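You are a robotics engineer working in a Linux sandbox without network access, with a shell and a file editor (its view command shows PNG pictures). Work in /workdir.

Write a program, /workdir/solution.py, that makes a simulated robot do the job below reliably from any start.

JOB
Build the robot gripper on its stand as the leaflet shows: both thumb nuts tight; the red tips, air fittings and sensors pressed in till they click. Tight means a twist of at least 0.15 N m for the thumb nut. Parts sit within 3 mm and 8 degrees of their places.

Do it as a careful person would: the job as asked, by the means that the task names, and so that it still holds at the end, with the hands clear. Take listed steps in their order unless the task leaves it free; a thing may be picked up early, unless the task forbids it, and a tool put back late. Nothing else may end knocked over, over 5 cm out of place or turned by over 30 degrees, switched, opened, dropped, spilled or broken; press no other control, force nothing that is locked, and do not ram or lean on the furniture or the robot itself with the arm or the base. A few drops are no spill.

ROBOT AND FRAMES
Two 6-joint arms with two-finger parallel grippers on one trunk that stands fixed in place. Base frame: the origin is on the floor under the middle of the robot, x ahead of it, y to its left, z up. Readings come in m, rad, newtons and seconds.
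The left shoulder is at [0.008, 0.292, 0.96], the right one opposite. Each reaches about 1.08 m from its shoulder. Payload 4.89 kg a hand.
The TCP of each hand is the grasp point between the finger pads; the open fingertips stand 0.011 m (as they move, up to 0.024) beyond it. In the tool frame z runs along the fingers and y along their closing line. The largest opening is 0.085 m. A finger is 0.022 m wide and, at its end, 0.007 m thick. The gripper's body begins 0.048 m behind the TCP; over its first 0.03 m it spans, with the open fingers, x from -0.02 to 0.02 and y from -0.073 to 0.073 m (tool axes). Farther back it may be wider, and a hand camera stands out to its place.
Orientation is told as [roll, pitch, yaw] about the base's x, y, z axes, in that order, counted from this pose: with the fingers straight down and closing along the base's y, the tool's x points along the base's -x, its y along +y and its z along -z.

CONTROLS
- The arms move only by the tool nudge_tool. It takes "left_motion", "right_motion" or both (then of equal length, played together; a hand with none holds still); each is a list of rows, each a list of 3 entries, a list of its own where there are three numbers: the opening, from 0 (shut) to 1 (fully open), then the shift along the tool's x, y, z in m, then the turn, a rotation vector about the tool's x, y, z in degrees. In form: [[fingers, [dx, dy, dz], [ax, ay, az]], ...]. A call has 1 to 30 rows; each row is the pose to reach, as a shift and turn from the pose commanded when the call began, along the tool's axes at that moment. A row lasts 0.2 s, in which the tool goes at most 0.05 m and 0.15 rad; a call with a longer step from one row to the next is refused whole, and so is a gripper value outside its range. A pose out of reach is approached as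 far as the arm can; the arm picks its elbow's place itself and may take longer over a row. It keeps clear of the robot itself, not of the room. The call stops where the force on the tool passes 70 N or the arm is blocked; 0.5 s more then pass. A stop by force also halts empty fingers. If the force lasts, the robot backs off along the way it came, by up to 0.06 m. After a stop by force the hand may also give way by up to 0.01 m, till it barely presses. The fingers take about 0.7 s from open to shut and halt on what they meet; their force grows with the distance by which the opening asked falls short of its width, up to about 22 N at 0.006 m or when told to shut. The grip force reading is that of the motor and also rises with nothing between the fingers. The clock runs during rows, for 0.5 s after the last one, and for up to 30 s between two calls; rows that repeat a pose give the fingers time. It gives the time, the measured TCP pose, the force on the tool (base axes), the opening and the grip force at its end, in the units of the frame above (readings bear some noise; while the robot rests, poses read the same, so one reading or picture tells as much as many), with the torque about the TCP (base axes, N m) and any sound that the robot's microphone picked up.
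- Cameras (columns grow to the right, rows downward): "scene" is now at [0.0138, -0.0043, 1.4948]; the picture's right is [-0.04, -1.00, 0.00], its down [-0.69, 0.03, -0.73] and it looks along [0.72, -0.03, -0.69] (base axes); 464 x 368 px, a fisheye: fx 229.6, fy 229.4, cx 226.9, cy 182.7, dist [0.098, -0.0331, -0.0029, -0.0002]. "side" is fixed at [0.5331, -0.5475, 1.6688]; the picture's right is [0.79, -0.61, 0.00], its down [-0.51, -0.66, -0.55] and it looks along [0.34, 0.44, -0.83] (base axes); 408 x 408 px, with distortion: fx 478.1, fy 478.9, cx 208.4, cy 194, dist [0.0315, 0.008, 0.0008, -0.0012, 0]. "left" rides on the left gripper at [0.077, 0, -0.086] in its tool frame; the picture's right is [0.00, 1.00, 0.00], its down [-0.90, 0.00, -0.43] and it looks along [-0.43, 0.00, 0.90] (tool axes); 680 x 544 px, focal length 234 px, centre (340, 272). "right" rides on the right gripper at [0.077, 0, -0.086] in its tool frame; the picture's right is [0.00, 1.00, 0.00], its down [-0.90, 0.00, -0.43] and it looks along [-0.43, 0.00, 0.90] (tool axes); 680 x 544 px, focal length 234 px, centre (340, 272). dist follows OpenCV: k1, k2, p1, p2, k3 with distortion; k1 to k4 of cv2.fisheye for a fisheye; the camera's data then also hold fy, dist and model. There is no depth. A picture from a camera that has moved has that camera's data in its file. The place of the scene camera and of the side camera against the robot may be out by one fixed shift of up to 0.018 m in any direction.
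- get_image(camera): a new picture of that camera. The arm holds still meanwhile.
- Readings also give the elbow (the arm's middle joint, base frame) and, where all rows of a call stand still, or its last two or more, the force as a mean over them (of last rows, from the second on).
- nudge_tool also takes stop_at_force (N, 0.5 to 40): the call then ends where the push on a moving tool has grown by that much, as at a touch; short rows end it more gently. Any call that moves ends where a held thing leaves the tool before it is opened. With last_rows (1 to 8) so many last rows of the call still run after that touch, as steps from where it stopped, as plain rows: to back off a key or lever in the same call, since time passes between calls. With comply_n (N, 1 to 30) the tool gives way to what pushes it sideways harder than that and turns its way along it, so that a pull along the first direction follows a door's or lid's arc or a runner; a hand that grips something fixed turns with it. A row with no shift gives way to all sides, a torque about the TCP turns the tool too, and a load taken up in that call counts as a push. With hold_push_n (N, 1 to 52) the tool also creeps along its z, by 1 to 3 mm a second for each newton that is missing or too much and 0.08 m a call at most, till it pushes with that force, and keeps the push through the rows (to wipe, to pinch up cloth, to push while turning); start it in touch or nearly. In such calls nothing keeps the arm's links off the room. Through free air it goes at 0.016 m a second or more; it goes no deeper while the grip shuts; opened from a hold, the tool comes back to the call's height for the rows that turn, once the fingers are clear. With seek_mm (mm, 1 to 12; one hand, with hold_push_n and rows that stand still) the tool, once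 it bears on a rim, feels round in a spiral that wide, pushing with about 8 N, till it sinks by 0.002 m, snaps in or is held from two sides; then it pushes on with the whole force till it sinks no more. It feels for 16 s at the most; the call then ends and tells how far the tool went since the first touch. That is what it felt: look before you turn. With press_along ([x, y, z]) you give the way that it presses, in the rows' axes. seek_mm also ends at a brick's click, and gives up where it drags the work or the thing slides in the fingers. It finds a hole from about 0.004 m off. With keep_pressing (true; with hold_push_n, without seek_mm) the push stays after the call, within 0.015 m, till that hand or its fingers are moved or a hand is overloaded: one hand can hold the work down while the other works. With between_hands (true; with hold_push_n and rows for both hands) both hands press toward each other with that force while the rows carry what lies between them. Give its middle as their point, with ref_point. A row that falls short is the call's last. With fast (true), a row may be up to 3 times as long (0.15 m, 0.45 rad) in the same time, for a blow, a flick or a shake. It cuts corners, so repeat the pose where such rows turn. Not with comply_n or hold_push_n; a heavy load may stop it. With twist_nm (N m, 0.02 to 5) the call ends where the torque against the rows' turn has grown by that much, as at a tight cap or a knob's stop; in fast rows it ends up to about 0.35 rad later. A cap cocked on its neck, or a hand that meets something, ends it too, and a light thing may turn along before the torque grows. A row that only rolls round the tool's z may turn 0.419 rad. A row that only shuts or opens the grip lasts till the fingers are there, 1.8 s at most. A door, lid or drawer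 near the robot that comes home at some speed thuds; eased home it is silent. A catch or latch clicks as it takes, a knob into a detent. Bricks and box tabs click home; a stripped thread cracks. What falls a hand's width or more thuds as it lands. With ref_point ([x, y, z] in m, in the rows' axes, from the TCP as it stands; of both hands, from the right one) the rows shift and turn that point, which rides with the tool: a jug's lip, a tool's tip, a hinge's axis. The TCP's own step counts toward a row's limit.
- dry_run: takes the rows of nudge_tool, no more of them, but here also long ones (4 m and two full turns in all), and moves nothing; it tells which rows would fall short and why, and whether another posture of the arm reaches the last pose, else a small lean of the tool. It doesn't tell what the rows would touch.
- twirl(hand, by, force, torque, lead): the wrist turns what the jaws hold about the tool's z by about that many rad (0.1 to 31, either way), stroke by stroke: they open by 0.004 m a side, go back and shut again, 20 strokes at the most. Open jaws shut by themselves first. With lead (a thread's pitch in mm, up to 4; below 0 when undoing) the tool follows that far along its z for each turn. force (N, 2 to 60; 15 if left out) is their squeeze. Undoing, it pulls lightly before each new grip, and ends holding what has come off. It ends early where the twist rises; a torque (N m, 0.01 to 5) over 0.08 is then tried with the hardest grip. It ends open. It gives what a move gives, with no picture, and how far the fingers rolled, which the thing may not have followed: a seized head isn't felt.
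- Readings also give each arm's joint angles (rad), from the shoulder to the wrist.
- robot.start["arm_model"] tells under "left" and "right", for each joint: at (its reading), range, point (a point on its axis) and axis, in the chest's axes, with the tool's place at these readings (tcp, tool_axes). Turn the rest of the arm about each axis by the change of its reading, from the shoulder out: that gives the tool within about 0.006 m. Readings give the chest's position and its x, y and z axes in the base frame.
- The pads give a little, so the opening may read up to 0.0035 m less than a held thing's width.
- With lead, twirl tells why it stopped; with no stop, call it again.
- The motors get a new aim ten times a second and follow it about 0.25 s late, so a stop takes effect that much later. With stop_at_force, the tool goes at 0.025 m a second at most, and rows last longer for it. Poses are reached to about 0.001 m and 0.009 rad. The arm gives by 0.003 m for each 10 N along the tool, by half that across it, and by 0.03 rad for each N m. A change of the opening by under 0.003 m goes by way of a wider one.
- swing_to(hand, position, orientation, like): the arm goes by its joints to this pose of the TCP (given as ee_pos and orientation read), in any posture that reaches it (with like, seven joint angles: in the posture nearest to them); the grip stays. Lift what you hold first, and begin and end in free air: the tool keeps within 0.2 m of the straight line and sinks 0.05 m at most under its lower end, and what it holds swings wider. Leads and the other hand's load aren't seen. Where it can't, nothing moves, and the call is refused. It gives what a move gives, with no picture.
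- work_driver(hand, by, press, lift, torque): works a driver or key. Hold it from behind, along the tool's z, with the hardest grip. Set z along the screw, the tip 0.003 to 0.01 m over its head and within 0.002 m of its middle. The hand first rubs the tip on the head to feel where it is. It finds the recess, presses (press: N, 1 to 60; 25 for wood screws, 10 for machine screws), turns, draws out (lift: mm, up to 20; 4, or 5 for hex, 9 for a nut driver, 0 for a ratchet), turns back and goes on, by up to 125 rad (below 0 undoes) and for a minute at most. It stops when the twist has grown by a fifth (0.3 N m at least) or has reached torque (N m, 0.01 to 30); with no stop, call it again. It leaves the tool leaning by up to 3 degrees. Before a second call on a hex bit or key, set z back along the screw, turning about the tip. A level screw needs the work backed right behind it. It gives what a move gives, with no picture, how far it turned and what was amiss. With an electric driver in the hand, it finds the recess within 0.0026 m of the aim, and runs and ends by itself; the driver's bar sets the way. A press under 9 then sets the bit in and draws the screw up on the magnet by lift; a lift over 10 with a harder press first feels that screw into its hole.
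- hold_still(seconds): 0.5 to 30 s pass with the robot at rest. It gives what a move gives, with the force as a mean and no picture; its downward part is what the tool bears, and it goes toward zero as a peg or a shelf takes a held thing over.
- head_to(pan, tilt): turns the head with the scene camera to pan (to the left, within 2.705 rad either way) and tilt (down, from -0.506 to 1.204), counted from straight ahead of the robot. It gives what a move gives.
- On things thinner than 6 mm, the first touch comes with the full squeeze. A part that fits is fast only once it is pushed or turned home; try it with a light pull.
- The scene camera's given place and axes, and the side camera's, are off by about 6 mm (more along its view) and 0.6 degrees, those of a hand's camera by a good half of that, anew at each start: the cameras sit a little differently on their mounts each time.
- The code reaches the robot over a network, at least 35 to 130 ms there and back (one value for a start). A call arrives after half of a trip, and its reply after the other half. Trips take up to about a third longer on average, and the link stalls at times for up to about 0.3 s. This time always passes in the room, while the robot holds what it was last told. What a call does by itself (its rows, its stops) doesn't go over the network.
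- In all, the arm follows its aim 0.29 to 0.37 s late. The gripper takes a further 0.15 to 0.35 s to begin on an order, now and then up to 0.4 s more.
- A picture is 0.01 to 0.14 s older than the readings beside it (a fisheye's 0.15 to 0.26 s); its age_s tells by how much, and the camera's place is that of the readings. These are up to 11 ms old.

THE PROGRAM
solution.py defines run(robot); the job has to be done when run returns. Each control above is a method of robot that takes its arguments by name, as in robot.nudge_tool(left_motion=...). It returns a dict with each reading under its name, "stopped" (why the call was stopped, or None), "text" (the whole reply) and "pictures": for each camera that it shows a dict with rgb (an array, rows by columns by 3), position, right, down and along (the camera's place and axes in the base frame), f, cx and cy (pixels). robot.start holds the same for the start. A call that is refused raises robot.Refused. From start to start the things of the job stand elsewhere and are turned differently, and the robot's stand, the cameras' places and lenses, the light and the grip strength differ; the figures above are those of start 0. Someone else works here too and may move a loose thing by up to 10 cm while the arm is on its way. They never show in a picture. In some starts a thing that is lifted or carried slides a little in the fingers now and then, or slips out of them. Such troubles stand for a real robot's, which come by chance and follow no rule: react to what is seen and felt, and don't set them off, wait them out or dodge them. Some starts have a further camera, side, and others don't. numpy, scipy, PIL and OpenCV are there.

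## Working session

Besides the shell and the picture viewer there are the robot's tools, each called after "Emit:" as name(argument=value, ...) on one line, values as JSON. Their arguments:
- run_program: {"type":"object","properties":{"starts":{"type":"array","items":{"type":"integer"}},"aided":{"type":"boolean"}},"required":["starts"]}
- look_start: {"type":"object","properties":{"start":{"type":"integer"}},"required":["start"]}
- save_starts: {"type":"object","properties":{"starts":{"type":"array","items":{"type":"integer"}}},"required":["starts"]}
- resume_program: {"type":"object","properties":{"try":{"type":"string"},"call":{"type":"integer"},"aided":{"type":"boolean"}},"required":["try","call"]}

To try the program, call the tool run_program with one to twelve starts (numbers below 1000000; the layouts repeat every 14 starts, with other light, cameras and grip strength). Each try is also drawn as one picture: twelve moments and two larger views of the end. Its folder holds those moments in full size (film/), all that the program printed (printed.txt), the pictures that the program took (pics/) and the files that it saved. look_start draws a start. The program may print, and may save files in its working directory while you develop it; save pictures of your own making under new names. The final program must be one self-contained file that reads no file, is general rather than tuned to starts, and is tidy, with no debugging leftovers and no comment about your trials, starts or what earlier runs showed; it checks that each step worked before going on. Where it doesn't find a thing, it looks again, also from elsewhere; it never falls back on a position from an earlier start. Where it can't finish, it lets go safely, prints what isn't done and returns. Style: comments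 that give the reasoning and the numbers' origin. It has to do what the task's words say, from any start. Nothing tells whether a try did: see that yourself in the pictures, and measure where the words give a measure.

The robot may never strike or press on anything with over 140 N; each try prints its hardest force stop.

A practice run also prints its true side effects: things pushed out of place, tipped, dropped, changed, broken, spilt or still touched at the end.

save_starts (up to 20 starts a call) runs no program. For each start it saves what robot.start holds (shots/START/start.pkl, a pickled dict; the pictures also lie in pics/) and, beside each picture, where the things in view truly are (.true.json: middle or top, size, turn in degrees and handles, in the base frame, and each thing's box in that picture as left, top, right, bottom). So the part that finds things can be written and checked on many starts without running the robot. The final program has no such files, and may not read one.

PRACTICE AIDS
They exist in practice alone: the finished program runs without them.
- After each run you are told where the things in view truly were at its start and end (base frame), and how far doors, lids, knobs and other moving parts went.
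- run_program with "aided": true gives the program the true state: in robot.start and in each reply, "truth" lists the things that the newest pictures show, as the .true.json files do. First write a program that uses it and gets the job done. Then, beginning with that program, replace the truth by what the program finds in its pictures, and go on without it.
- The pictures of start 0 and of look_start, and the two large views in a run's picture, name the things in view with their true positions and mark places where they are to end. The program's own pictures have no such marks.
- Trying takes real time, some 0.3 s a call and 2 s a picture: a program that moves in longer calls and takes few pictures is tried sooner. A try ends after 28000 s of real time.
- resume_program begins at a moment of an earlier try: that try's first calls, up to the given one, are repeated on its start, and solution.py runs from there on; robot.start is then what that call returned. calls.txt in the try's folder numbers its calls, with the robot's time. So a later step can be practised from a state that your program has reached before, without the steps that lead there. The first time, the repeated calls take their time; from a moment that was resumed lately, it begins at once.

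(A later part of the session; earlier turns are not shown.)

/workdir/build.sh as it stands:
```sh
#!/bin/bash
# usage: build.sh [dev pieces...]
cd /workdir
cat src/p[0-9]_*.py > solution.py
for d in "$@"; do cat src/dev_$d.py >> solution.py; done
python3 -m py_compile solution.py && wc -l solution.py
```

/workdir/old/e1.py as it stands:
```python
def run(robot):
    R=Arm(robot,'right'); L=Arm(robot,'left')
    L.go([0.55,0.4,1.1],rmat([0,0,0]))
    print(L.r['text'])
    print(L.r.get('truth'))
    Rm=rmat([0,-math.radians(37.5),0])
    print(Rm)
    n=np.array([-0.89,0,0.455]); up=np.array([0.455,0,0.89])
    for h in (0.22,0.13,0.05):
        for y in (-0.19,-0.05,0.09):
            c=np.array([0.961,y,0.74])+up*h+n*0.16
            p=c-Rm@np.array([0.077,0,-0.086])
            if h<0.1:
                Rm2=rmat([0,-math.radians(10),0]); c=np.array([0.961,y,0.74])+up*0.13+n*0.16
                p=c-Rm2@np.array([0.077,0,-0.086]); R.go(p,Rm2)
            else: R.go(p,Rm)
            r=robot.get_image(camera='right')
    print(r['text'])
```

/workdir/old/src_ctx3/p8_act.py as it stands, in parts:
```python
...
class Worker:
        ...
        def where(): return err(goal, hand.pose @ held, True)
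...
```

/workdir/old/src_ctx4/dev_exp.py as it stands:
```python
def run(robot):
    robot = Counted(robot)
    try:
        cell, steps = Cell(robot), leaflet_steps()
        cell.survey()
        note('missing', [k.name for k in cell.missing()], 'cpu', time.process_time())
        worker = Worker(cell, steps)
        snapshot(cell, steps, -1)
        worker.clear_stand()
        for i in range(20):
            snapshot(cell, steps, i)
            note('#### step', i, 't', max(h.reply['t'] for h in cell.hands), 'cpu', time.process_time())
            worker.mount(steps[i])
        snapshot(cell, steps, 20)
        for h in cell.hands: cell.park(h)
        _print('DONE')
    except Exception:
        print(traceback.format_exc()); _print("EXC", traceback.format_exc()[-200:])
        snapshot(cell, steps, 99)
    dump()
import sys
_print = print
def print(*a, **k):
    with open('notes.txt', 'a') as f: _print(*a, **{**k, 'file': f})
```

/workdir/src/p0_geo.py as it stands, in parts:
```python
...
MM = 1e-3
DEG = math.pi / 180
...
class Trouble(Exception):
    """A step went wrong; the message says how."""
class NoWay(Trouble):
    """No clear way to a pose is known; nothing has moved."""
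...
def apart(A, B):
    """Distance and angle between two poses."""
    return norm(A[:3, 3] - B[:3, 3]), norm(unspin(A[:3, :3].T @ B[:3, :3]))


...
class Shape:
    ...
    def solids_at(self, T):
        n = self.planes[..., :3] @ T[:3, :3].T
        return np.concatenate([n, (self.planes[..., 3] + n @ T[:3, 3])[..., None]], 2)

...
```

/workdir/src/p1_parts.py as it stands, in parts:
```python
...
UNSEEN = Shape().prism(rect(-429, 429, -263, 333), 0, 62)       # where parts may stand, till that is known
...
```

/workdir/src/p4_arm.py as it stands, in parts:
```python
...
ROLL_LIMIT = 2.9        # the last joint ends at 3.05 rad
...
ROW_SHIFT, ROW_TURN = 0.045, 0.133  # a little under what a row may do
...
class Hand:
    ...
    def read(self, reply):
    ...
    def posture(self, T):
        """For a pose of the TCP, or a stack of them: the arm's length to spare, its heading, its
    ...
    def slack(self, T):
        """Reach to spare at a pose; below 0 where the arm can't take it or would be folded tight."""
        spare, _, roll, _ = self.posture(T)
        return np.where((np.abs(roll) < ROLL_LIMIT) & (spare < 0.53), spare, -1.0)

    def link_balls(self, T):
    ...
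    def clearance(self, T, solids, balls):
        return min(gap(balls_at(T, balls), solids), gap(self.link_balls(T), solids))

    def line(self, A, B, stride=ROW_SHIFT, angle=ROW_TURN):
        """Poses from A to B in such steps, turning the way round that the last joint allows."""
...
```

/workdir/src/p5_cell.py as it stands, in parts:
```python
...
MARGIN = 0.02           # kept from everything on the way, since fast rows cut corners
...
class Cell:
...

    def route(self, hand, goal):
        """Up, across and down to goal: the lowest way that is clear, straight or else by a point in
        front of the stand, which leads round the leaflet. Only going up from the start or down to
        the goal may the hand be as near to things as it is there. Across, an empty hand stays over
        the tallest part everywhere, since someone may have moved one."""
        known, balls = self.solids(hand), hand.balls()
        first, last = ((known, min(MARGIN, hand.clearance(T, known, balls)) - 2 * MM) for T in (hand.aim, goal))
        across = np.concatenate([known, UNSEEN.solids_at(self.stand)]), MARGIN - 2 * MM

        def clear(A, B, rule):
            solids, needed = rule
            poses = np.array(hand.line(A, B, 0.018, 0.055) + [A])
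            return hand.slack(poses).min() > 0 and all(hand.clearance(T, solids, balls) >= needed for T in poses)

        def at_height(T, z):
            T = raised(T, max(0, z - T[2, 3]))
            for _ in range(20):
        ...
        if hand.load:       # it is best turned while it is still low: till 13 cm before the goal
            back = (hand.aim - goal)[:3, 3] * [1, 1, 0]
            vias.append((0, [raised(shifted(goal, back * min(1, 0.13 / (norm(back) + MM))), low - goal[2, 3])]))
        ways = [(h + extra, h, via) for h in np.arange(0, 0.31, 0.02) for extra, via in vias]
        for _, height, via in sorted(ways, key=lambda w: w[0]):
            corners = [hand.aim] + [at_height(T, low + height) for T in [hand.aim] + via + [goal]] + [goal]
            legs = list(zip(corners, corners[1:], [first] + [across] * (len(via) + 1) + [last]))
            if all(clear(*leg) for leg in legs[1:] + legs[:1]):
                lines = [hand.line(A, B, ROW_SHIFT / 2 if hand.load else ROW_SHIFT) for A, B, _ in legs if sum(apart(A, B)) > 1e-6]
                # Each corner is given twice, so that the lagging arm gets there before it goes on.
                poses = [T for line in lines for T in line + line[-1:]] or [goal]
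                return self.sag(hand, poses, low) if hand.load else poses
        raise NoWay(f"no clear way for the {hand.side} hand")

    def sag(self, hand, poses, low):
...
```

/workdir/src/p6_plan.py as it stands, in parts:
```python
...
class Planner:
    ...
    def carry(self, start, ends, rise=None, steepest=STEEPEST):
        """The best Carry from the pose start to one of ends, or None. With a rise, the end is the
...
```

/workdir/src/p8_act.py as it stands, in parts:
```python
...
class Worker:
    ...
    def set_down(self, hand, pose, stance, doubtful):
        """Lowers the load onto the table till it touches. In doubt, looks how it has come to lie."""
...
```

```bash
cd /workdir && cat src/p8_*.py src/p9_*.py src/dev_log.py src/dev_exp.py src/dev_mess.py
```

```text
# ---------------------------------------------------------------- handling parts

LIFT = 28 * MM          # a part is carried at least this high: over the flat things, wherever they are
APPROACH = 12 * MM      # a part is brought in this far over its first touch
THREAD = 6.1 * MM       # a nut drops onto its stud till this far from tight; the pitch is 1 mm
TIGHT = 0.21            # N m; the job asks for 0.15, and the pads slide at 0.25 to 0.35
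ROUNDING = 1.2 * MM     # a part's top lies about so far over its drawn edges
# How far a mounted part may sit from its place: shifts (mm) and turns (degrees) in its own axes.
# A rack can slide in the housing, and a finger leans on its rack.
PLAY = {RACK: ((2, 0.3, 0.3), (0.3, 0.3, 0.3)), FINGER: ((1.2, 0.7, 0.7), (3, 2, 1.5)), TIP: ((1, 1, 1), (2, 2, 2))}
NO_PLAY = (0.5, 0.5, 0.5), (0.5, 0.5, 0.5)


class Worker:
    """Does the steps, checks each, and makes good what goes wrong."""

    def __init__(self, cell, steps):
        self.cell, self.steps = cell, steps
        self.last_look = None       # the newest picture of the gripper being built

    def cover(self, hand, thing):
        """What can hide a part from a hand's camera."""
        return np.concatenate([self.cell.solids(but=thing)[2:], hand.finger_solids()]
                              + ([hand.load.solids()] if hand.load and hand.load is not thing else []))

    def hover(self, hand, stance):
        """A pose over a stance, and an opening, with which the camera sees past the fingers."""
        solids, (_, tool, opening, way) = self.cell.solids(hand), stance
        for wide, height in itertools.product((FULL, opening + 0.025, opening), (HOVER, HOVER + 0.025, HOVER + 0.05)):
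            T, wide = shifted(tool, height * way), min(wide, FULL)
            if hand.slack(T) > SLACK / 2 and hand.clearance(T, solids, gripper_balls(wide)) > 8 * MM:
                return T, wide
        return shifted(tool, HOVER * way), opening

    def pick(self, carry):
        hand, grip, thing, (_, planned, opening, way) = carry.hand, carry.grip, carry.thing, carry.pick
        thing.pose = carry.start
        above, hand.opening = self.hover(hand, carry.pick)
        self.cell.travel(hand, above)
        view = hand.view()
        there = not thing.sure or thing.confirm([view], self.cover(hand, thing)) > 0.35
        note("hover", view.n, *thing.dbg)
        if not there:
            raise Trouble(f"the {thing.kind.name} is no longer where it was")
        tool = thing.pose @ grip.pose
        hand.set_opening(opening)
        hand.go(shifted(above, (tool - planned)[:3, 3] - 10 * MM * way) @ frame((inv(planned) @ tool)[:3, :3]))
        if hand.ease(tool, 5 * MM, 6):
            raise Trouble(f"the fingers met something on the way to the {thing.kind.name}")
        e = err(tool, hand.pose)
        hand.home_in(tool)
        hand.set_opening(max(0, grip.width - 10 * MM) * thing.sure)     # well past the 6 mm that give the full squeeze
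        note("shut", hand.width / MM, e[:3], err(tool, hand.pose), hand.force, hand.reply[hand.side + "_grip_force"])
        if not (-4 * MM < hand.width - grip.width < 2 * MM if thing.sure else hand.width > 4 * MM):
            if hand.width < hand.opening + 1.5 * MM:
                self.cell.ghosts += [thing.middle()] * (not thing.sure)
            hand.set_opening(opening)
            raise Trouble(f"the fingers didn't get the {thing.kind.name}")
        # The pads centre the part and square it; only along them does it stay where it stood.
        off = inv(hand.pose) @ tool
        hand.load, hand.hold = thing, twist([off[0, 3], 0, off[2, 3], 0, unspin(off)[1], 0]) @ inv(grip.pose)
        if thing.sure:
            hand.go(shifted(hand.aim, LIFT / way[2] * way))
        elif hand.ease(shifted(hand.aim, HOVER * way), 5 * MM, 15):
            hand.load = None
            hand.set_opening(opening)
            raise Trouble(f"the {thing.kind.name} is caught")

    def check_hold(self, hand):
        """Looks whether the load has slid down in the fingers. One picture tells that to about 1 mm;
        a swivel it tells only for the big parts."""
        thing, view, cover = hand.load, hand.view(), hand.finger_solids()
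        pivot = flat(*hand.pose[:3, 3])

        def pose_of(x):
            return pivot @ frame(spin(x[3] * hand.pose[:3, 1]), x[:3]) @ inv(pivot) @ hand.pose @ hand.hold

        spread = [0.4 * MM, 0.4 * MM, MM, 0.05 if thing.kind.size > 0.1 else 1e-5]
        x, match = max((fit(thing.kind.shape, pose_of, [0, 0, -slide * MM, 0], spread, [view], (3, 2, 2), cover)
                        for slide in (0, 3, 6, 9)), key=lambda f: f[1] + 5 * f[0][2])
        note("hold", view.n, match, x[:3] / MM, x[3] / DEG, hand.width / MM)
        LOG.setdefault('held', []).append((view.n, thing.kind.name, hand.hold))
        if match > 0.45 and (x[2] < -2 * MM or abs(x[3]) > 1.5 * DEG):
            thing.pose = pose_of(x)
            hand.hold = inv(hand.pose) @ thing.pose
        return view

    def let_go(self, hand, opening, way=UP):
        hand.load = None
        hand.set_opening(min(FULL, max(opening, hand.width + 4 * MM)))
        hand.rise(0.04 if way[2] > 0.99 else HOVER, way)

    def set_down(self, hand, pose, stance, doubtful):
        """Lowers the load onto the table till it touches. In doubt, looks how it has come to lie."""
        thing = hand.load
        self.cell.travel(hand, raised(pose, LIFT) @ inv(hand.hold))
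        self.check_hold(hand)
        if not hand.ease(raised(pose, 4 * MM) @ inv(hand.hold), 3 * MM, 5):
            hand.ease(raised(pose, (-3 if thing.sure else -8) * MM) @ inv(hand.hold), MM, 4)
        note("set", err(pose, thing.pose))
        thing.pose = frame(pose[:3, :3], np.r_[thing.pose[:2, 3], pose[2, 3]])
        self.let_go(hand, stance.opening, stance.way)
        if doubtful:
            self.cell.lose(thing, thing.middle())
            self.cell.search(thing.kind)
            note("relook", [(t.kind.name, (t.middle() / MM).round(), t.pose[2, :3].round(2), round(float(t.match), 2)) for t in self.cell.things[-1:]])

    def enter(self, hand, step, goal):
        """Lowers the load into its place, feels for the hole if it meets the rim, and pushes it home.
        Returns how far it has stopped short, and whether it clicked."""
        axis, heard = goal[:3, 2], ""

        def tool_at(height):
            return shifted(goal, height * axis) @ inv(hand.hold)

        def short():
            return (hand.load.pose - goal)[:3, 3] @ axis - (THREAD if step.kind is NUT else 0)

        touched = hand.ease(tool_at(step.rise + 3 * MM), 3 * MM, 5)
        if not touched:
            hand.home_in(tool_at(step.rise + 3 * MM))
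            note("near", err(goal, hand.load.pose))
            touched = hand.ease(tool_at(step.rise - 4 * MM), MM, 5)
        note("enter", touched, err(goal, hand.load.pose), hand.force)
        for force, seek in ((8, touched), (10, True)) + ((20, False), (30, False)) * step.clicks:
            if force == 10 and step.clicks and short() < step.rise / 2:
                continue
            hand.push(force, short(), -axis, **({"seek_mm": 3} if seek else {}))
            heard += hand.reply["text"]
            note("push", force, seek, (hand.reply['stopped'] or '')[:40], err(goal, hand.load.pose), hand.force, extras(hand.reply))
            if "snap" in heard if step.clicks else short() < 1.5 * MM:
                break
            if force >= 10 and short() > step.rise - 3 * MM:
                break
        return short(), "snap" in heard

    def tighten(self, hand, seat, grip):
        """Spins a nut down till it seats, then twists it 4 degrees past tight. Returns whether the wrist felt that.
        The hand creeps upward as it twirls, so each round begins at a set height."""
        def tool_at(turn, height):
            return raised(seat @ flat(0, 0, 0, turn) @ grip.pose, NUT.free - grip.corners[:, 2].min() + height)

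        hand.load = None
        for _ in range(8):
            hand.set_opening(grip.width + 10 * MM)
            hand.go(tool_at(0, 2.5 * MM))       # one call takes the nut down by about 3 mm
            stopped = hand.twirl(by=31, torque=0.07, lead=1)
            note("twirl", stopped, err(tool_at(0, 0), hand.pose), hand.width / MM, extras(hand.reply))
            if "shut on nothing" in (stopped or ""):
                return False
            if stopped:
                hand.set_opening(grip.width + 10 * MM)
                hand.go(tool_at(0.6, 0))
                hand.set_opening(0.0)
                # Short rows, since the arm stops a third of a second late.
                stopped = hand.play([tool_at(0.6 - 0.05 * i, 0) for i in range(1, 31)], twist_nm=TIGHT)
                note("twist", stopped, err(tool_at(0.6, 0), hand.pose), hand.width / MM, hand.force, hand.torque, extras(hand.reply))
                if "the torque grew" in (stopped or ""):
                    hand.play([hand.aim @ flat(0, 0, 0, 0.07)])
                    note("static", hand.torque)
                    return True
        return False

    def press(self, hand, thing, grip, high, force):
        """Presses on a part's top with the fingertips, from up to high over its place. Returns how
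        far over its place it then stands; that is below 0 if nothing was there."""
        opening = grip.width - 6 * MM if thing.kind in (HOUSING, COVER, COLLAR) else 0.0     # astride a pin or stud
        tool, balls = thing.pose @ grip.pose, gripper_balls(opening)
        tool = next(raised(tool, h + ROUNDING) for h in np.arange(0.06, -0.03, -0.25 * MM)
                    if gap(balls_at(raised(tool, h), balls), thing.solids()) < 0)
        hand.go(raised(tool, high + 15 * MM))
        hand.set_opening(opening)
        hand.ease(raised(tool, high + 4 * MM), 3 * MM, 5)
        if hand.ease(raised(tool, -5 * MM), MM, 5):
            hand.push(force, high, -UP)
        over = hand.pose[2, 3] - tool[2, 3]
        note("press", over / MM, hand.force, extras(hand.reply))
        hand.rise(0.04)
        return over

    def insert(self, carry, step):
        """Mounts the part that the hand holds, and checks that it sits."""
        hand, thing, cell = carry.hand, carry.thing, self.cell
        turn = inv(step.goal(cell.stand)) @ carry.end       # the one of its like turns that was planned
        cell.travel(hand, raised(carry.end, step.rise + APPROACH) @ inv(hand.hold))
        for _ in range(3):
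            view = self.check_hold(hand)
            if step.onto:
                base = step.onto.thing
                base.refit([view, self.last_look], self.cover(hand, base), *PLAY[base.kind])
                note("base", *base.dbg, err(step.onto.goal(cell.stand), base.pose))
            goal = step.goal(cell.stand) @ turn
            short, clicked = self.enter(hand, step, goal)
            if short < step.rise - 3 * MM - (THREAD if step.kind is NUT else 0):
                break
            hand.go(raised(goal, step.rise + APPROACH) @ inv(hand.hold))
        else:
            raise Trouble(f"the {thing.kind.name} would not go into its place")
        if step.kind is not NUT:
            self.let_go(hand, carry.place.opening)
        self.finish(carry, step, goal, short, short < 1.5 * MM and clicked == step.clicks)

    def finish(self, carry, step, goal, short, felt_home):
        """Sees to it that a part which has entered its place sits there. Unless both the feel and a
        picture say so, the fingertips press it home and measure its height."""
        hand, thing = carry.hand, carry.thing
        thing.pose = goal
        if step.kind is NUT:
            tight, felt_home = self.tighten(hand, goal, carry.grip), False
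            self.let_go(hand, carry.grip.width + 10 * MM)
            if not tight:
                raise Trouble("the thumb nut didn't get tight")
        above, hand.opening = self.hover(hand, carry.place._replace(tool=goal @ carry.grip.pose))
        hand.follow(hand.line(hand.aim, above) + [above] * 2)
        self.last_look = hand.view()
        LOG.setdefault('after', []).append((self.last_look.n, thing.kind.name, goal, True))
        seen = Thing(thing.kind, goal)
        there = seen.refit([self.last_look], self.cover(hand, thing), *PLAY.get(thing.kind, NO_PLAY))
        note("after", self.last_look.n, *seen.dbg)
        over = 0 if felt_home and there else self.press(hand, thing, carry.grip, max(0, short), 35 if step.clicks else 12)
        if abs(over) > 2.5 * MM:
            raise Trouble(f"the {thing.kind.name} doesn't sit in its place")
        thing.pose = (seen.pose if thing.kind in PLAY else goal) @ inv(goal) @ step.goal(self.cell.stand)
        thing.mounted, step.thing = True, thing

    def find_in_place(self, carry, step, views):
        """Whether a lost part is in its place, or part way into it; it then counts as found there."""
        thing, goal, cover = carry.thing, carry.end, self.cell.solids()[2:]
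        tries = [Thing(thing.kind, raised(goal, height)) for height in np.arange(0, step.rise + MM, 4 * MM)]
        for guess in tries:
            guess.refit(views, cover, (1, 1, 2), (4, 4, 1), (3, 2, 2))
        best = max(tries, key=lambda t: t.match)
        note("in place?", best.match, err(goal, best.pose))
        if best.match > 0.5 and all(norm(best.middle() - p) > 0.012 for p in self.cell.ghosts):
            thing.pose, thing.sure = best.pose, False
            self.cell.things.append(thing)
        return thing in self.cell.things

    def recover(self, carry, step):
        """After a mishap: puts what is still held on the table, or else looks what has become of the part."""
        hand, thing, cell = carry.hand, carry.thing, self.cell
        if hand.load:
            try:
                return self.set_down(hand, *((carry.start, carry.pick) if carry.final else (carry.end, carry.place)), True)
            except Trouble:
                if hand.load:
                    raise
        near = hand.pose[:3, 3]
        hand.rise(max(0.02, TABLE_Z + 0.11 - near[2]))
        if thing in cell.things:
            cell.lose(thing, near)
        views = cell.look_round(near)
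        if carry.final and thing.kind in cell.missing() and norm((near - carry.place.tool[:3, 3])[:2]) < 0.04 \
                and self.find_in_place(carry, step, views):
            high = thing.pose[2, 3] - carry.end[2, 3]
            if step.pressed < 2:        # if pressing doesn't seat it, it is taken out again
                step.pressed += 1
                hand.opening = carry.place.opening
                cell.travel(hand, raised(carry.place.tool, high + 0.045))
                try:
                    self.finish(carry, step, carry.end, high, False)
                except Trouble as trouble:
                    note("TROUBLE", str(trouble))
                    return self.recover(carry, step)
        cell.search(thing.kind, views)
        note("found", [(t.kind.name, (t.middle() / MM).round(), t.pose[2, :3].round(2), round(t.match, 2)) for t in cell.things[-1:]])

    def next_parts(self, step):
        """The parts that could serve a step. One that lies askew goes first: it may be in the way."""
        if not self.cell.loose(step.kind):
            self.cell.search(step.kind)
        things = self.cell.loose(step.kind)
        return [t for t in things if not t.sure] or things

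    def carries(self, step, things):
        """What could be done next for a step, the most direct first."""
        cell, goal = self.cell, step.goal(self.cell.stand)
        things = sorted(things, key=lambda t: norm(t.middle() - goal[:3, 3]))
        for thing in things:
            if thing.sure:
                yield Planner(cell, thing).next_carry(goal, step.rise + APPROACH, step.steepest)
        for thing in things:
            yield Planner(cell, thing, awkward=True).into_the_open()
        for thing, other in sorted(itertools.product(things, cell.things), key=lambda p: norm(p[0].middle() - p[1].middle())):
            if other is not thing and other.kind in KINDS and not other.mounted \
                    and norm(thing.middle() - other.middle()) < 0.06 + (thing.kind.size + other.kind.size) / 2:
                yield Planner(cell, other, awkward=True).into_the_open()

    def attempt(self, carry, step=None):
        note("==", carry.thing.kind.name, carry.hand.side, carry.final, carry.cost, carry.grip.family, carry.grip.corners[:, 2].min() / MM)
        try:
            self.pick(carry)
            if carry.final:
                self.insert(carry, step)
            else:
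                self.set_down(carry.hand, carry.end, carry.place, carry.doubtful)
        except Trouble as trouble:
            note("TROUBLE", str(trouble), carry.hand.pose[:3, 3] / MM)
            self.cell.failed_picks.append(carry.pick.tool)
            self.recover(carry, step)

    def clear_stand(self):
        """Moves parts away from the stand that the growing gripper would make hard to take."""
        cell = self.cell
        for kind in KINDS:
            before = itertools.takewhile(lambda s: s.kind is not kind, self.steps)
            coming = [Thing(s.kind, s.goal(cell.stand)) for s in before]
            for thing in cell.loose(kind):
                if thing in cell.things and norm((thing.middle() - cell.stand[:3, 3])[:2]) < 0.15:
                    later = next(Planner(cell, thing, coming).ferries(thing.pose, kind.rests[:1]), None)
                    if not later or later.cost > 1.5:
                        now = next(Planner(cell, thing).ferries(thing.pose, kind.rests[:1]), None)
                        if now and (not later or later.cost > now.cost + 0.7):
                            self.attempt(now)

    def mount(self, step):
        cell, name = self.cell, step.kind.name
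        for _ in range(20):
            things = self.next_parts(step)
            if not things:
                raise Trouble(f"a {name} was not found")
            carry = next(filter(None, self.carries(step, things)), None)
            if carry:
                self.attempt(carry, step)
            else:       # perhaps they were misread
                note("NO CARRY", [(t.middle() / MM, t.pose[2, :3]) for t in things])
                for thing in things:
                    cell.ghosts += [thing.middle()] * (not thing.sure)
                    cell.lose(thing, thing.middle())
            if step.thing:
                return
        raise Trouble(f"the {name} could not be mounted")

    def withdraw(self):
        """Lowers what is still held till it rests on something, lets go, and takes the hands away."""
        for hand in self.cell.hands:
            with contextlib.suppress(Trouble):
                if hand.load:
                    hand.ease(raised(hand.aim, TABLE_Z - hand.aim[2, 3]), 3 * MM, 4)
                    self.let_go(hand, FULL)
        for hand in self.cell.hands:
            with contextlib.suppress(Trouble):
                if self.cell.stand is not None:
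                    self.cell.park(hand)




def run(robot):
    cell, steps = Cell(robot), leaflet_steps()
    worker = Worker(cell, steps)
    try:
        cell.survey()
        worker.clear_stand()
        for step in steps:
            worker.mount(step)
    except (Trouble, robot.Refused) as trouble:
        print("Stopped:", trouble)
    worker.withdraw()
    undone = [step.kind.name for step in steps if not step.thing]
    print("Not mounted: " + ", ".join(undone) if undone else "The gripper is built.")
import pickle, time, traceback, base64, zlib
np.set_printoptions(suppress=True, precision=2, linewidth=170)
LOG = {'views': [], 'calls': 0, 'states': {}}
_view = Hand.view
def _logged_view(self):
    v = _view(self)
    LOG['views'].append(dict(side=self.side, tool=self.pose.copy(), fix=self.lens.fix.copy(), f=self.lens.f, width=self.width, t=self.reply['t']))
    v.n = len(LOG['views']) - 1
    return v
Hand.view = _logged_view
def dump():
    pickle.dump(LOG, open('log.pkl', 'wb'))
def note(*a):
    print(f"[{LOG['calls']}]", *[round(float(x), 2) if isinstance(x, (float, np.floating)) else tuple(round(float(y), 2) for y in x) if isinstance(x, tuple) else x.replace('the force on the tool changed by as much as was asked; the commanded pose now lies on the row\'s line, as far along as the tool got','FORCE').replace(' (left hand)','').replace(' (right hand)','') if isinstance(x, str) else x for x in a], flush=True)
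def err(A, B, world=True):
    return np.r_[(B[:3, 3] - A[:3, 3]) / MM, unspin(B[:3, :3] @ A[:3, :3].T) / DEG].round(1)
def extras(reply):
    known = ('left_', 'right_', 't:', 'chest', 'head', 'left joints allow', 'right joints allow', 'stopped')
    return ' | '.join(l for l in reply['text'].split('\n') if l.strip() and not l.strip().startswith(known))[:400]
class Counted:
    def __init__(s, r): s.r, s.start, s.Refused = r, r.start, r.Refused
    def __getattr__(s, k):
        f = getattr(s.r, k)
        def g(**kw):
            LOG['calls'] += 1
            return f(**kw)
        return g
ALLK = {k.name: k for k in KINDS + [STRIP]}
def snapshot(cell, steps, i):
    LOG['stand'] = cell.stand; LOG['leaflet'] = cell.leaflet
    for h in cell.hands: LOG['fix_' + h.side] = h.lens.fix
    LOG['states'][i] = dict(calls=LOG['calls'], stand=cell.stand.tolist(), leaflet=cell.leaflet.tolist(),
        things=[(t.kind.name, t.pose.tolist(), t.mounted) for t in cell.things],
        steps=[cell.things.index(s.thing) if s.thing in cell.things else None for s in steps],
        hands=[dict(fix=h.lens.fix.tolist(), f=h.lens.f, aim=h.aim.tolist(), opening=float(h.opening), shoulder=h.shoulder.tolist(), table=None if h.lens.table is None else h.lens.table.tolist()) for h in cell.hands])
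    dump()
def restore(robot, S):
    start = dict(robot.start)
    start['arm_model'] = {s: {'point': [np.subtract(h['shoulder'], start['chest position'])]} for s, h in zip(('right', 'left'), S['hands'])}
    start['pictures'] = {s: dict(f=h['f'], cx=340, cy=272, rgb=np.zeros((544, 680, 3))) for s, h in zip(('right', 'left'), S['hands'])}
    robot.start = start
    cell = Cell(robot); steps = leaflet_steps(); LOG['calls'] = S['calls']
    cell.stand, cell.leaflet, cell.surveyed = np.array(S['stand']), np.array(S['leaflet']), True
    for k, p, m in S['things']:
        cell.things.append(Thing(ALLK[k], np.array(p))); cell.things[-1].mounted = m
    for s, j in zip(steps, S['steps']): s.thing = None if j is None else cell.things[j]
    for h, d in zip(cell.hands, S['hands']):
        h.lens.fix, h.aim, h.opening = np.array(d['fix']), np.array(d['aim']), d['opening']
        h.lens.table = None if d['table'] is None else np.array(d['table'], np.float32)
    return cell, steps
STATE, FIRST, LAST = None, 0, 20

_print = print
def print(*a, **k):
    with open('notes.txt', 'a') as f: _print(*a, **{**k, 'file': f})
_mount = Worker.mount
def _logged_mount(self, step):
    i = self.steps.index(step)
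    snapshot(self.cell, self.steps, i)
    note('#### step', i, 't', max(h.reply['t'] for h in self.cell.hands), 'cpu', time.process_time())
    _mount(self, step)
    if i == 19: snapshot(self.cell, self.steps, 20)
Worker.mount = _logged_mount
_clear = Worker.clear_stand
def _logged_clear(self):
    note('missing', [k.name for k in self.cell.missing()], 'cpu', time.process_time())
    snapshot(self.cell, self.steps, -1)
    _clear(self)
Worker.clear_stand = _logged_clear
_withdraw = Worker.withdraw
def _logged_withdraw(self):
    if self.cell.leaflet is not None: snapshot(self.cell, self.steps, 99)
    _withdraw(self)
    _print('UNDONE', [s.kind.name for s in self.steps if not s.thing][:1], 'calls', LOG['calls'])
Worker.withdraw = _logged_withdraw
_run = run
def run(robot):
    try:
        _run(Counted(robot))
    except Exception:
        print(traceback.format_exc()); _print("EXC", traceback.format_exc()[-300:])
    dump()

MESS = {234.2: [(COVER, 1), (NUT, 2), (COLLAR, 1), (RACK, 4), (ADAPTER, 1), (FINGER, 3)],
        234.2: [(NUT, 2), (TIP, 3), (PINION, 2), (FITTING, 2), (RACK, 1), (SENSOR, 1), (DOWEL, 1)]}
_run2 = run
def run(robot):
    todo = MESS.get(round(float(robot.start['pictures']['left']['f']), 4))
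    if not todo: return _run2(robot)
    robot = Counted(robot)
    cell, steps = Cell(robot), leaflet_steps()
    w = Worker(cell, steps)
    cell.survey(); snapshot(cell, steps, -1)
    for j, (kind, ri) in enumerate(todo):
        try:
            target = kind.rests[ri]; step = [s for s in steps if s.kind is kind][0]
            keep = sorted(cell.loose(kind), key=lambda t: -t.middle()[0])[:kind.count - 1]
            me = lambda: [t for t in cell.loose(kind) if all(t is not k for k in keep)][-1]
            note('#### mess', kind.name, target[2, :3])
            for _ in range(3):
                t = me(); p = Planner(cell, t, awkward=True)
                if abs(t.pose[2, 2] - target[2, 2]) < 0.1: break
                for ends in ([target], list(kind.tilts(target)), [kind.rests[1]] if t.upright() else kind.rests[1:2]):
                    c = next(p.ferries(t.pose, ends, range(0, 360, 60)), None) if ends else None
                    if c: break
                note('mess to', c.end[2, :3]); w.attempt(c)
            snapshot(cell, steps, 2 * j)
            note('#### right', kind.name, me().pose[2, :3])
            for _ in range(5):
                if me().upright(): break
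                c = next(filter(None, w.carries(step, [me()])))
                note('right to', c.end[2, :3]); w.attempt(c)
            note('#### now', kind.name, me().pose[2, :3], me().middle() / MM)
            snapshot(cell, steps, 2 * j + 1)
        except Exception:
            print(traceback.format_exc())
    w.withdraw(); dump()
```

```bash
cd /workdir && cat /tmp/e1.py | head -20; cat dev.py | head -60; cat t21.py | head -30; cat t39.py
```

```text
import re
def sub(f,a,b,n=1):
    f='/workdir/src/'+f; s=open(f).read()
    assert s.count(a)>=1,(f,a)
    assert n==0 or s.count(a)==n,(f,a,s.count(a))
    open(f,'w').write(s.replace(a,b))
import os; os.environ.setdefault('OPENBLAS_NUM_THREADS','1')
import glob,pickle,time,json,sys
exec(''.join(open(n).read() for n in sorted(glob.glob('/workdir/src/p[0-9]_*.py'))))
np.set_printoptions(suppress=True,precision=3,linewidth=170)
LOG={'calls':0}
def note(*a): pass
class Run:
    def __init__(s,d):
        s.d=d=d if os.path.isdir(d) else sorted(glob.glob(f'/workdir/runs/{d}'))[-1]; s.log=pickle.load(open(d+'/log.pkl','rb'))
        s.files=[f for f in sorted(glob.glob(d+'/pics/*.png'),key=lambda f:int(os.path.basename(f).split('_')[0])) if not os.path.basename(f).startswith('000') and ('left' in f or 'right' in f)]
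        s.lens={}; s.stand=s.log.get('stand'); s.cache={}
        for e in s.log['views']:
            if e['side'] not in s.lens:
                L=s.lens[e['side']]=Lens(dict(f=e['f'],cx=340,cy=272,rgb=np.zeros((544,680,3)))); L.fix=s.log.get('fix_'+e['side'],np.zeros(7))
    def __len__(s): return len(s.files)
    def __getitem__(s,i):
        if i>=len(s.files): raise IndexError
        if i not in s.cache:
            e=s.log['views'][i]; s.cache[i]=View(s.lens[e['side']],e['tool'],cv2.imread(s.files[i])[:,:,::-1].copy()); s.cache[i].n=i; s.cache[i].width=e['width']
        return s.cache[i]
def bright(rgb): return (255*(rgb/255.)**.7).astype(np.uint8)
def crop(v,X,half,n=300,items=(),cover=None):
    c=v.project(np.array(X,float)); k=n/2/half; A=np.array([[k,0,k*(half-c[0])],[0,k,k*(half-c[1])]])
    im=cv2.warpAffine(bright(v.rgb),A,(n,n),flags=cv2.INTER_CUBIC)
    for sh,T in items:
        for q in v.outline(sh,T,cover)[1]@A[:,:2].T+A[:,2]: cv2.circle(im,(int(q[0]*16),int(q[1]*16)),12,(255,0,255),-1,cv2.LINE_AA,4)
    return im
def sheet(name,ims,cols):
    ims=list(ims)+[ims[0]*0]*(-len(ims)%cols)
    cv2.imwrite(name,np.vstack([np.hstack(ims[i:i+cols]) for i in range(0,len(ims),cols)])[:,:,::-1])
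def label(im,t,at=(4,16),c=(255,0,255),s=.5): cv2.putText(im,str(t),tuple(int(a) for a in at),0,s,c,1,cv2.LINE_AA); return im
def seg(im,v,T,a,b,c=(255,0,255)):
    P=apply(T,spaced(a,b,4)*MM); C=v.pose(); P=P[(P-C[:3,3])@C[:3,2]>.03]
    for q in v.project(P):
        if abs(q).max()<2000: cv2.circle(im,(int(q[0]),int(q[1])),0,c,-1)
def mosaic(r,z=0.,res=1.2,views=None):
    xs=np.arange(-450,450,res); ys=np.arange(350,-280,-res); X,Y=np.meshgrid(xs,ys); P=apply(r.stand,np.dstack([X,Y,0*X+z])*MM)
    best=np.full(X.shape,1e9); out=np.zeros(X.shape+(3,),np.uint8); leaf=LEAFLET.solids_at(r.stand@flat(0,.1245,0))
    for v in views or r:
        uv=v.project(P); d=norm(P-v.eye(),axis=2); c=d**2/(v.eye()[2]-.74); c[~v.shows(uv)]=1e9
        h=hidden(leaf,P[::6,::6].reshape(-1,3),v.eye()).reshape(P[::6,::6].shape[:2]); c+=cv2.resize(h.astype(np.uint8),X.shape[::-1],interpolation=0)*5
        k=c<best; best[k]=c[k]; out[k]=sample(bright(v.rgb),uv)[k]
    return out

NAMES={'short dowel':'dowel','adapter plate':'adapter plate','gripper housing':'housing','pinion':'pinion','toothed rack':'rack','cover plate':'cover plate','spacer collar':'collar','thumb nut':'thumb nut','gripper finger':'finger','finger tip':'tip','jaw sensor':'sensor','air fitting':'fitting'}
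def truth(n):
    out={}
    for f in glob.glob(f'/workdir/shots/{n}/pics/*.true.json'):
        d=json.load(open(f))
        for t in (d if isinstance(d,list) else d['things']): out[(t['name'],tuple(t['centre']))]=t
    return list(out.values())
def survey(n):
    r=Run(f'0[01][90]_start{n}'); V=list(r)
    x,f=fit_stand(np.r_[r.stand[:3,3],unspin(r.stand)[2]],V[2:],[3,2,2]); r.stand=flat(*x); return r
GOOD=(0,1,2,3,5,6,7,8,9,10,11,13)
def prep(n):
    r=survey(n); V=list(r); r.leaf=place_leaflet(V[:2],r.stand@flat(0,.1245,0)); l0=r.leaf
    x,f=fit(LEAFLET,lambda x:l0@flat(x[0],x[1],0,x[2]),[0,0,0],[.02,.02,.1],V,(6,4,2)); r.leaf=l0@flat(x[0],x[1],0,x[2]); r.leafinfo=(apply(inv(r.stand),r.leaf[:3,3])*1e3,x*1e3,round(f,2))
    r.blind=LEAFLET.solids_at(r.leaf); r.fixed=np.concatenate([STAND.solids_at(r.stand),r.blind])
    G=apply(r.stand,np.array(list(itertools.product(spaced(-.41,.41,.02),spaced(-.25,.3,.02),[0]))))
from dev import *
from fake import Fake
K={k.name:k for k in KINDS+[STRIP]}
def cell_of(run,i,n):
    r=Run(run); S=r.log['states'][i]; c=Cell(Fake(n)); c.stand,c.leaflet,c.surveyed=np.array(S['stand']),np.array(S['leaflet']),True
    for k,p,m in S['things']:
        c.things.append(Thing(K[k],np.array(p))); c.things[-1].mounted=m
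    return c
if __name__=='__main__':
    c=cell_of('014_start10',0,10)
    for t in c.things: print(t.kind.name,(t.middle()*1e3).round(),(apply(inv(c.stand),t.middle())*1e3).round(),t.pose[2,:3].round(2))
    print(c.stand,apply(inv(c.stand),c.leaflet[:3,3]))
    L=pickle.load(open('old/lay10.pkl','rb')); print(apply(inv(L['stand']),L['leaf'][:3,3]))
    for k,p in L['things']:
        if k=='dowel': print(p[:3,3])
from t21 import *
def why(c,h,A,B,balls):
    S=c.solids(h)
    for T in [A]+h.line(A,B,0.03,0.2):
        d=np.minimum((depth_in(S,balls_at(T,balls)[:,:3])-balls[:,3:]).min(0),9); L=h.link_balls(T); e=(depth_in(S,L[:,:3])-L[:,3:]).min(0)
        sp,_,roll,_=h.posture(T)
        print((T[:3,3]*1e3).round(),np.round(yaw_and_lean(T)[1],2),'spare %.3f roll %.2f'%(sp,roll),'grip %.0f #%d/%d'%(d.min()*1e3,d.argmin(),len(S)),'link %.0f #%d'%(e.min()*1e3,e.argmin()))
r=Run('019_start4'); c=cell_of('019_start4',0,4)
M=[m for m in r.log['moves'] if m[-1]<=148]
for h in c.hands: h.opening=FULL; h.aim=c.home(h)
h=c.hands[1]; h.aim=M[-1][1]; h.opening=.02
why(c,h,h.aim,raised(h.aim,.15),h.balls())
print('start3'); r=Run('019_start3'); c=cell_of('019_start3',5,3); h=c.hands[1]
for m in r.log['moves']:
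    if m[-1] in (346,347,348,349): print(m[-1],m[0],(m[1][:3,3]*1e3).round(),(m[2][:3,3]*1e3).round(),np.round(yaw_and_lean(m[1])[1],2),np.round(h.posture(m[1])[:3],2),m[3],m[5]); 
    if m[-1]==348: print(m[8][:900])
```

```bash
cd /workdir && cp -r src old/src_ctx6 && cat > /tmp/e2.py <<'EOF'
exec(open('/tmp/e1.py').read().split("\n\n")[0]) if False else None
def sub(f,a,b,n=1):
    f='/workdir/src/'+f; s=open(f).read()
    assert s.count(a)>=1,(f,a)
    assert n==0 or s.count(a)==n,(f,a,s.count(a))
    open(f,'w').write(s.replace(a,b))
EOF
cat > /tmp/x.py <<'EOF'
exec(open('/tmp/e2.py').read())
sub('p5_cell.py','def route(self, hand, goal):','def route(self, hand, goal, margin=MARGIN):')
sub('p5_cell.py','''((known, min(MARGIN, hand.clearance(T, known, balls)) - 2 * MM) for T in (hand.aim, goal))
        across = np.concatenate([known, UNSEEN.solids_at(self.stand)]), MARGIN - 2 * MM
''','''((known, min(margin, hand.clearance(T, known, balls)) - 2 * MM) for T in (hand.aim, goal))
        across = np.concatenate([known, UNSEEN.solids_at(self.stand)]), margin - 2 * MM
''')
sub('p5_cell.py','''                lines = [hand.line(A, B, ROW_SHIFT / 2 if hand.load else ROW_SHIFT) for A, B, _ in legs if sum(apart(A, B)) > 1e-6]
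''','''                stride = ROW_SHIFT / 2 if hand.load or margin < MARGIN else ROW_SHIFT
                lines = [hand.line(A, B, stride) for A, B, _ in legs if sum(apart(A, B)) > 1e-6]
''')
sub('p5_cell.py','''        raise NoWay(f"no clear way for the {hand.side} hand")
''','''        if margin == MARGIN:        # shorter rows cut corners less
            return self.route(hand, goal, 0.4 * MARGIN)
        raise NoWay(f"no clear way for the {hand.side} hand")
''')
sub('p4_arm.py','''        """Reach to spare at a pose; below 0 where the arm can't take it or would be folded tight."""
        spare, _, roll, _ = self.posture(T)
        return np.where((np.abs(roll) < ROLL_LIMIT) & (spare < 0.53), spare, -1.0)
''','''        """Reach to spare at a pose; below 0 where the arm can't take it, would be folded tight, or
        would have the gripper swung out under its own forearm, by over 50 degrees."""
        spare, heading, roll, _ = self.posture(T)
        swing = self.outward * (T[..., 1, 2] * np.cos(heading) - T[..., 0, 2] * np.sin(heading))
        return np.where((np.abs(roll) < ROLL_LIMIT) & (spare < 0.53) & (swing < math.sin(50 * DEG)), spare, -1.0)
''')
sub('p8_act.py','''        if hand.load:
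            try:
                return self.set_down(hand, *((carry.start, carry.pick) if carry.final else (carry.end, carry.place)), True)
            except Trouble:
                if hand.load:
                    raise
''','''        for pose, stance in [(carry.end, carry.place)] * (not carry.final) + [(carry.start, carry.pick)]:
            with contextlib.suppress(Trouble):
                if hand.load:
                    return self.set_down(hand, pose, stance, True)
        if hand.load:
            raise Trouble(f"the {thing.kind.name} could not be put back")
''')
sub('p8_act.py','hand.width - grip.width < 2 * MM if','hand.width - grip.width < 3 * MM if')
EOF
python3 /tmp/x.py && ./build.sh log exp && time python3 t16.py 9 2>&1 | tail -30
```

```text
2138 solution.py
9 90 (3s) dowe:l0.8/0,-3,0,z18 dowe:l0.5/0,0,0,z17 adap:l0.4/0,0,0,z2 hous:l1.1/0,-15,0,z6 pini:l0.6/0,-3,0,z13 rack:l0.9/1,7,4,z17 rack:l0.2/0,0,-4,z17 cove:l0.4/0,0,0,z2 coll:l1.0/0,-3,8,z2 coll:l0.2/0,0,0,z2 thum:l0.8/0,-3,0,z9 thum:l0.2/0,0,0,z9 fing:l0.6/0,-7,0,z25 fing:r-0.0/0,0,0,z22> fing:l0.7/1,-7,0,z30 red :l0.6/1,-7,0,z3 red :r5.2/3,-38,0,z2> red :l0.7/0,-15,0,z3 air :r1.0/0,-15,8,z23 air :l0.2/0,0,-4,z22 sens:l1.2/0,15,8,z30 sens:l1.3/0,-15,8,z30 
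dowel [38, 38, 38, 38, 38, 38, 48, 88, 128, 128, 128, 128, 128, 128, 128, 107, 85, 64, 42, 42]
dowel [28, 28, 28, 28, 28, 28, 28, 28, 28, 28, 48, 88, 128, 128, 128, 128, 128, 128, 107, 85, 64, 42, 42]
adapter plate [48, 48, 58, 58, 58, 58, 58, 58, 58, 58, 58, 58, 58, 58, 58, 88, 128, 128, 128, 128, 128, 128, 128, 128, 128, 128, 128, 128, 128, 128, 128, 128, 128, 128, 116, 116]
housing [38, 38, 28, 48, 88, 128, 128, 128, 128, 128, 128, 128, 128, 128, 128, 128, 128, 128, 116, 116]
pinion [48, 68, 88, 108, 108, 108, 108, 108, 108, 108, 108, 108, 108, 92, 92]
rack [28, 28, 28, 28, 28, 28, 28, 48, 88, 88, 128, 128, 128, 128, 128, 128, 128, 128, 107, 86, 86]
rack [48, 48, 48, 48, 48, 48, 48, 48, 88, 128, 128, 128, 128, 128, 128, 128, 107, 86, 86]
cover plate [60, 100, 140, 140, 140, 140, 140, 140, 140, 140, 140, 140, 140, 140, 128, 116, 116]
collar [48, 68, 88, 108, 128, 128, 128, 128, 128, 128, 128, 128, 128, 128, 116, 116]
collar [28, 28, 28, 28, 28, 28, 48, 88, 128, 128, 128, 128, 128, 128, 116, 116]
thumb nut [48, 48, 48, 48, 88, 128, 128, 128, 128, 128, 128, 116, 116]
thumb nut [28, 58, 68, 68, 68, 68, 88, 128, 128, 128, 128, 128, 128, 128, 128, 116, 116]
finger [28, 27, 27, 27, 27, 27, 27, 27, 27, 27, 27, 27, 27, 27, 28, 28, 48, 88, 128, 128, 128, 128, 128, 128, 128, 108, 108]
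finger [28, 28, 28, 28, 28, 28, 28, 28, 28, 28, 28, 28]
finger [28, 28, 28, 28, 28, 28, 28, 28, 28, 28, 28, 48, 48, 48, 48, 48, 88, 128, 168, 168, 168, 168, 168, 168, 168, 168, 168, 168, 148, 128, 108, 108]
red tip [38, 38, 38, 48, 88, 128, 168, 168, 168, 168, 168, 168, 168, 155, 155]
red tip [28, 38, 38, 48, 48, 48, 48, 48, 48, 48, 38, 38, 38, 38, 28, 28]
red tip [28, 28, 28, 28, 28, 58, 98, 98, 128, 168, 168, 168, 168, 168, 168, 168, 168, 155, 155]
air fitting [28, 28, 28, 28, 28, 28, 28, 28, 28, 48, 88, 128, 128, 128, 128, 110, 92, 74, 74]
air fitting [48, 48, 68, 68, 68, 68, 68, 68, 68, 58, 58, 78, 88, 128, 168, 168, 168, 168, 168, 168, 168, 168, 149, 130, 112, 93, 74, 74]
sensor [28, 28, 28, 28, 28, 28, 28, 28, 28, 28, 28, 28, 28, 28, 28, 28, 28, 28, 28, 48, 88, 128, 128, 128, 128, 128, 128, 110, 92, 74, 74]
sensor [28, 28, 28, 28, 28, 28, 28, 28, 28, 28, 28, 28, 28, 28, 48, 88, 128, 168, 168, 168, 168, 168, 168, 168, 168, 168, 168, 168, 168, 149, 130, 112, 93, 74, 74]
real	1m31.402s
user	1m30.892s
sys	0m0.308s
```

```bash
cd /workdir && for d in runs/009_* runs/010_* runs/019_*; do a=$(ls -tr $d/pics | head -1); echo $d $(stat -c %y $d/pics/$a | cut -c12-19) $(stat -c %y $d/log.pkl | cut -c12-19) $(stat -c %y $d | cut -c12-19); done; free -m; df -h /workdir | tail -1; du -sh runs
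```

```text
runs/009_start0 00:00:00 16:48:00 16:48:08
runs/009_start10 00:00:00 16:48:12 16:48:20
runs/009_start7 00:00:00 16:48:16 16:48:24
runs/009_start8 00:00:00 16:48:03 16:48:11
runs/010_start1 00:00:00 16:53:08 16:53:18
runs/010_start11 00:00:00 16:53:19 16:53:27
runs/010_start12 00:00:00 16:52:58 16:53:06
runs/010_start13 00:00:00 16:53:31 16:53:39
runs/010_start2 00:00:00 16:52:46 16:52:57
runs/010_start3 00:00:00 16:53:35 16:53:43
runs/010_start4 00:00:00 16:52:46 16:52:56
runs/010_start5 00:00:00 16:52:48 16:52:58
runs/010_start6 00:00:00 16:53:27 16:53:36
runs/010_start9 00:00:00 16:53:08 16:53:17
runs/019_start1 00:00:00 23:53:39 23:54:29
runs/019_start12 00:00:00 00:09:04 00:10:02
runs/019_start3 00:00:00 00:07:28 00:08:30
runs/019_start4 00:00:00 23:43:05 23:43:23
               total        used        free      shared  buff/cache   available
Mem:            3987         332        3616          13         264        3655
Swap:              0           0           0
/dev/vda        252G  3.1G   79G   4% /
1.7G	runs
```

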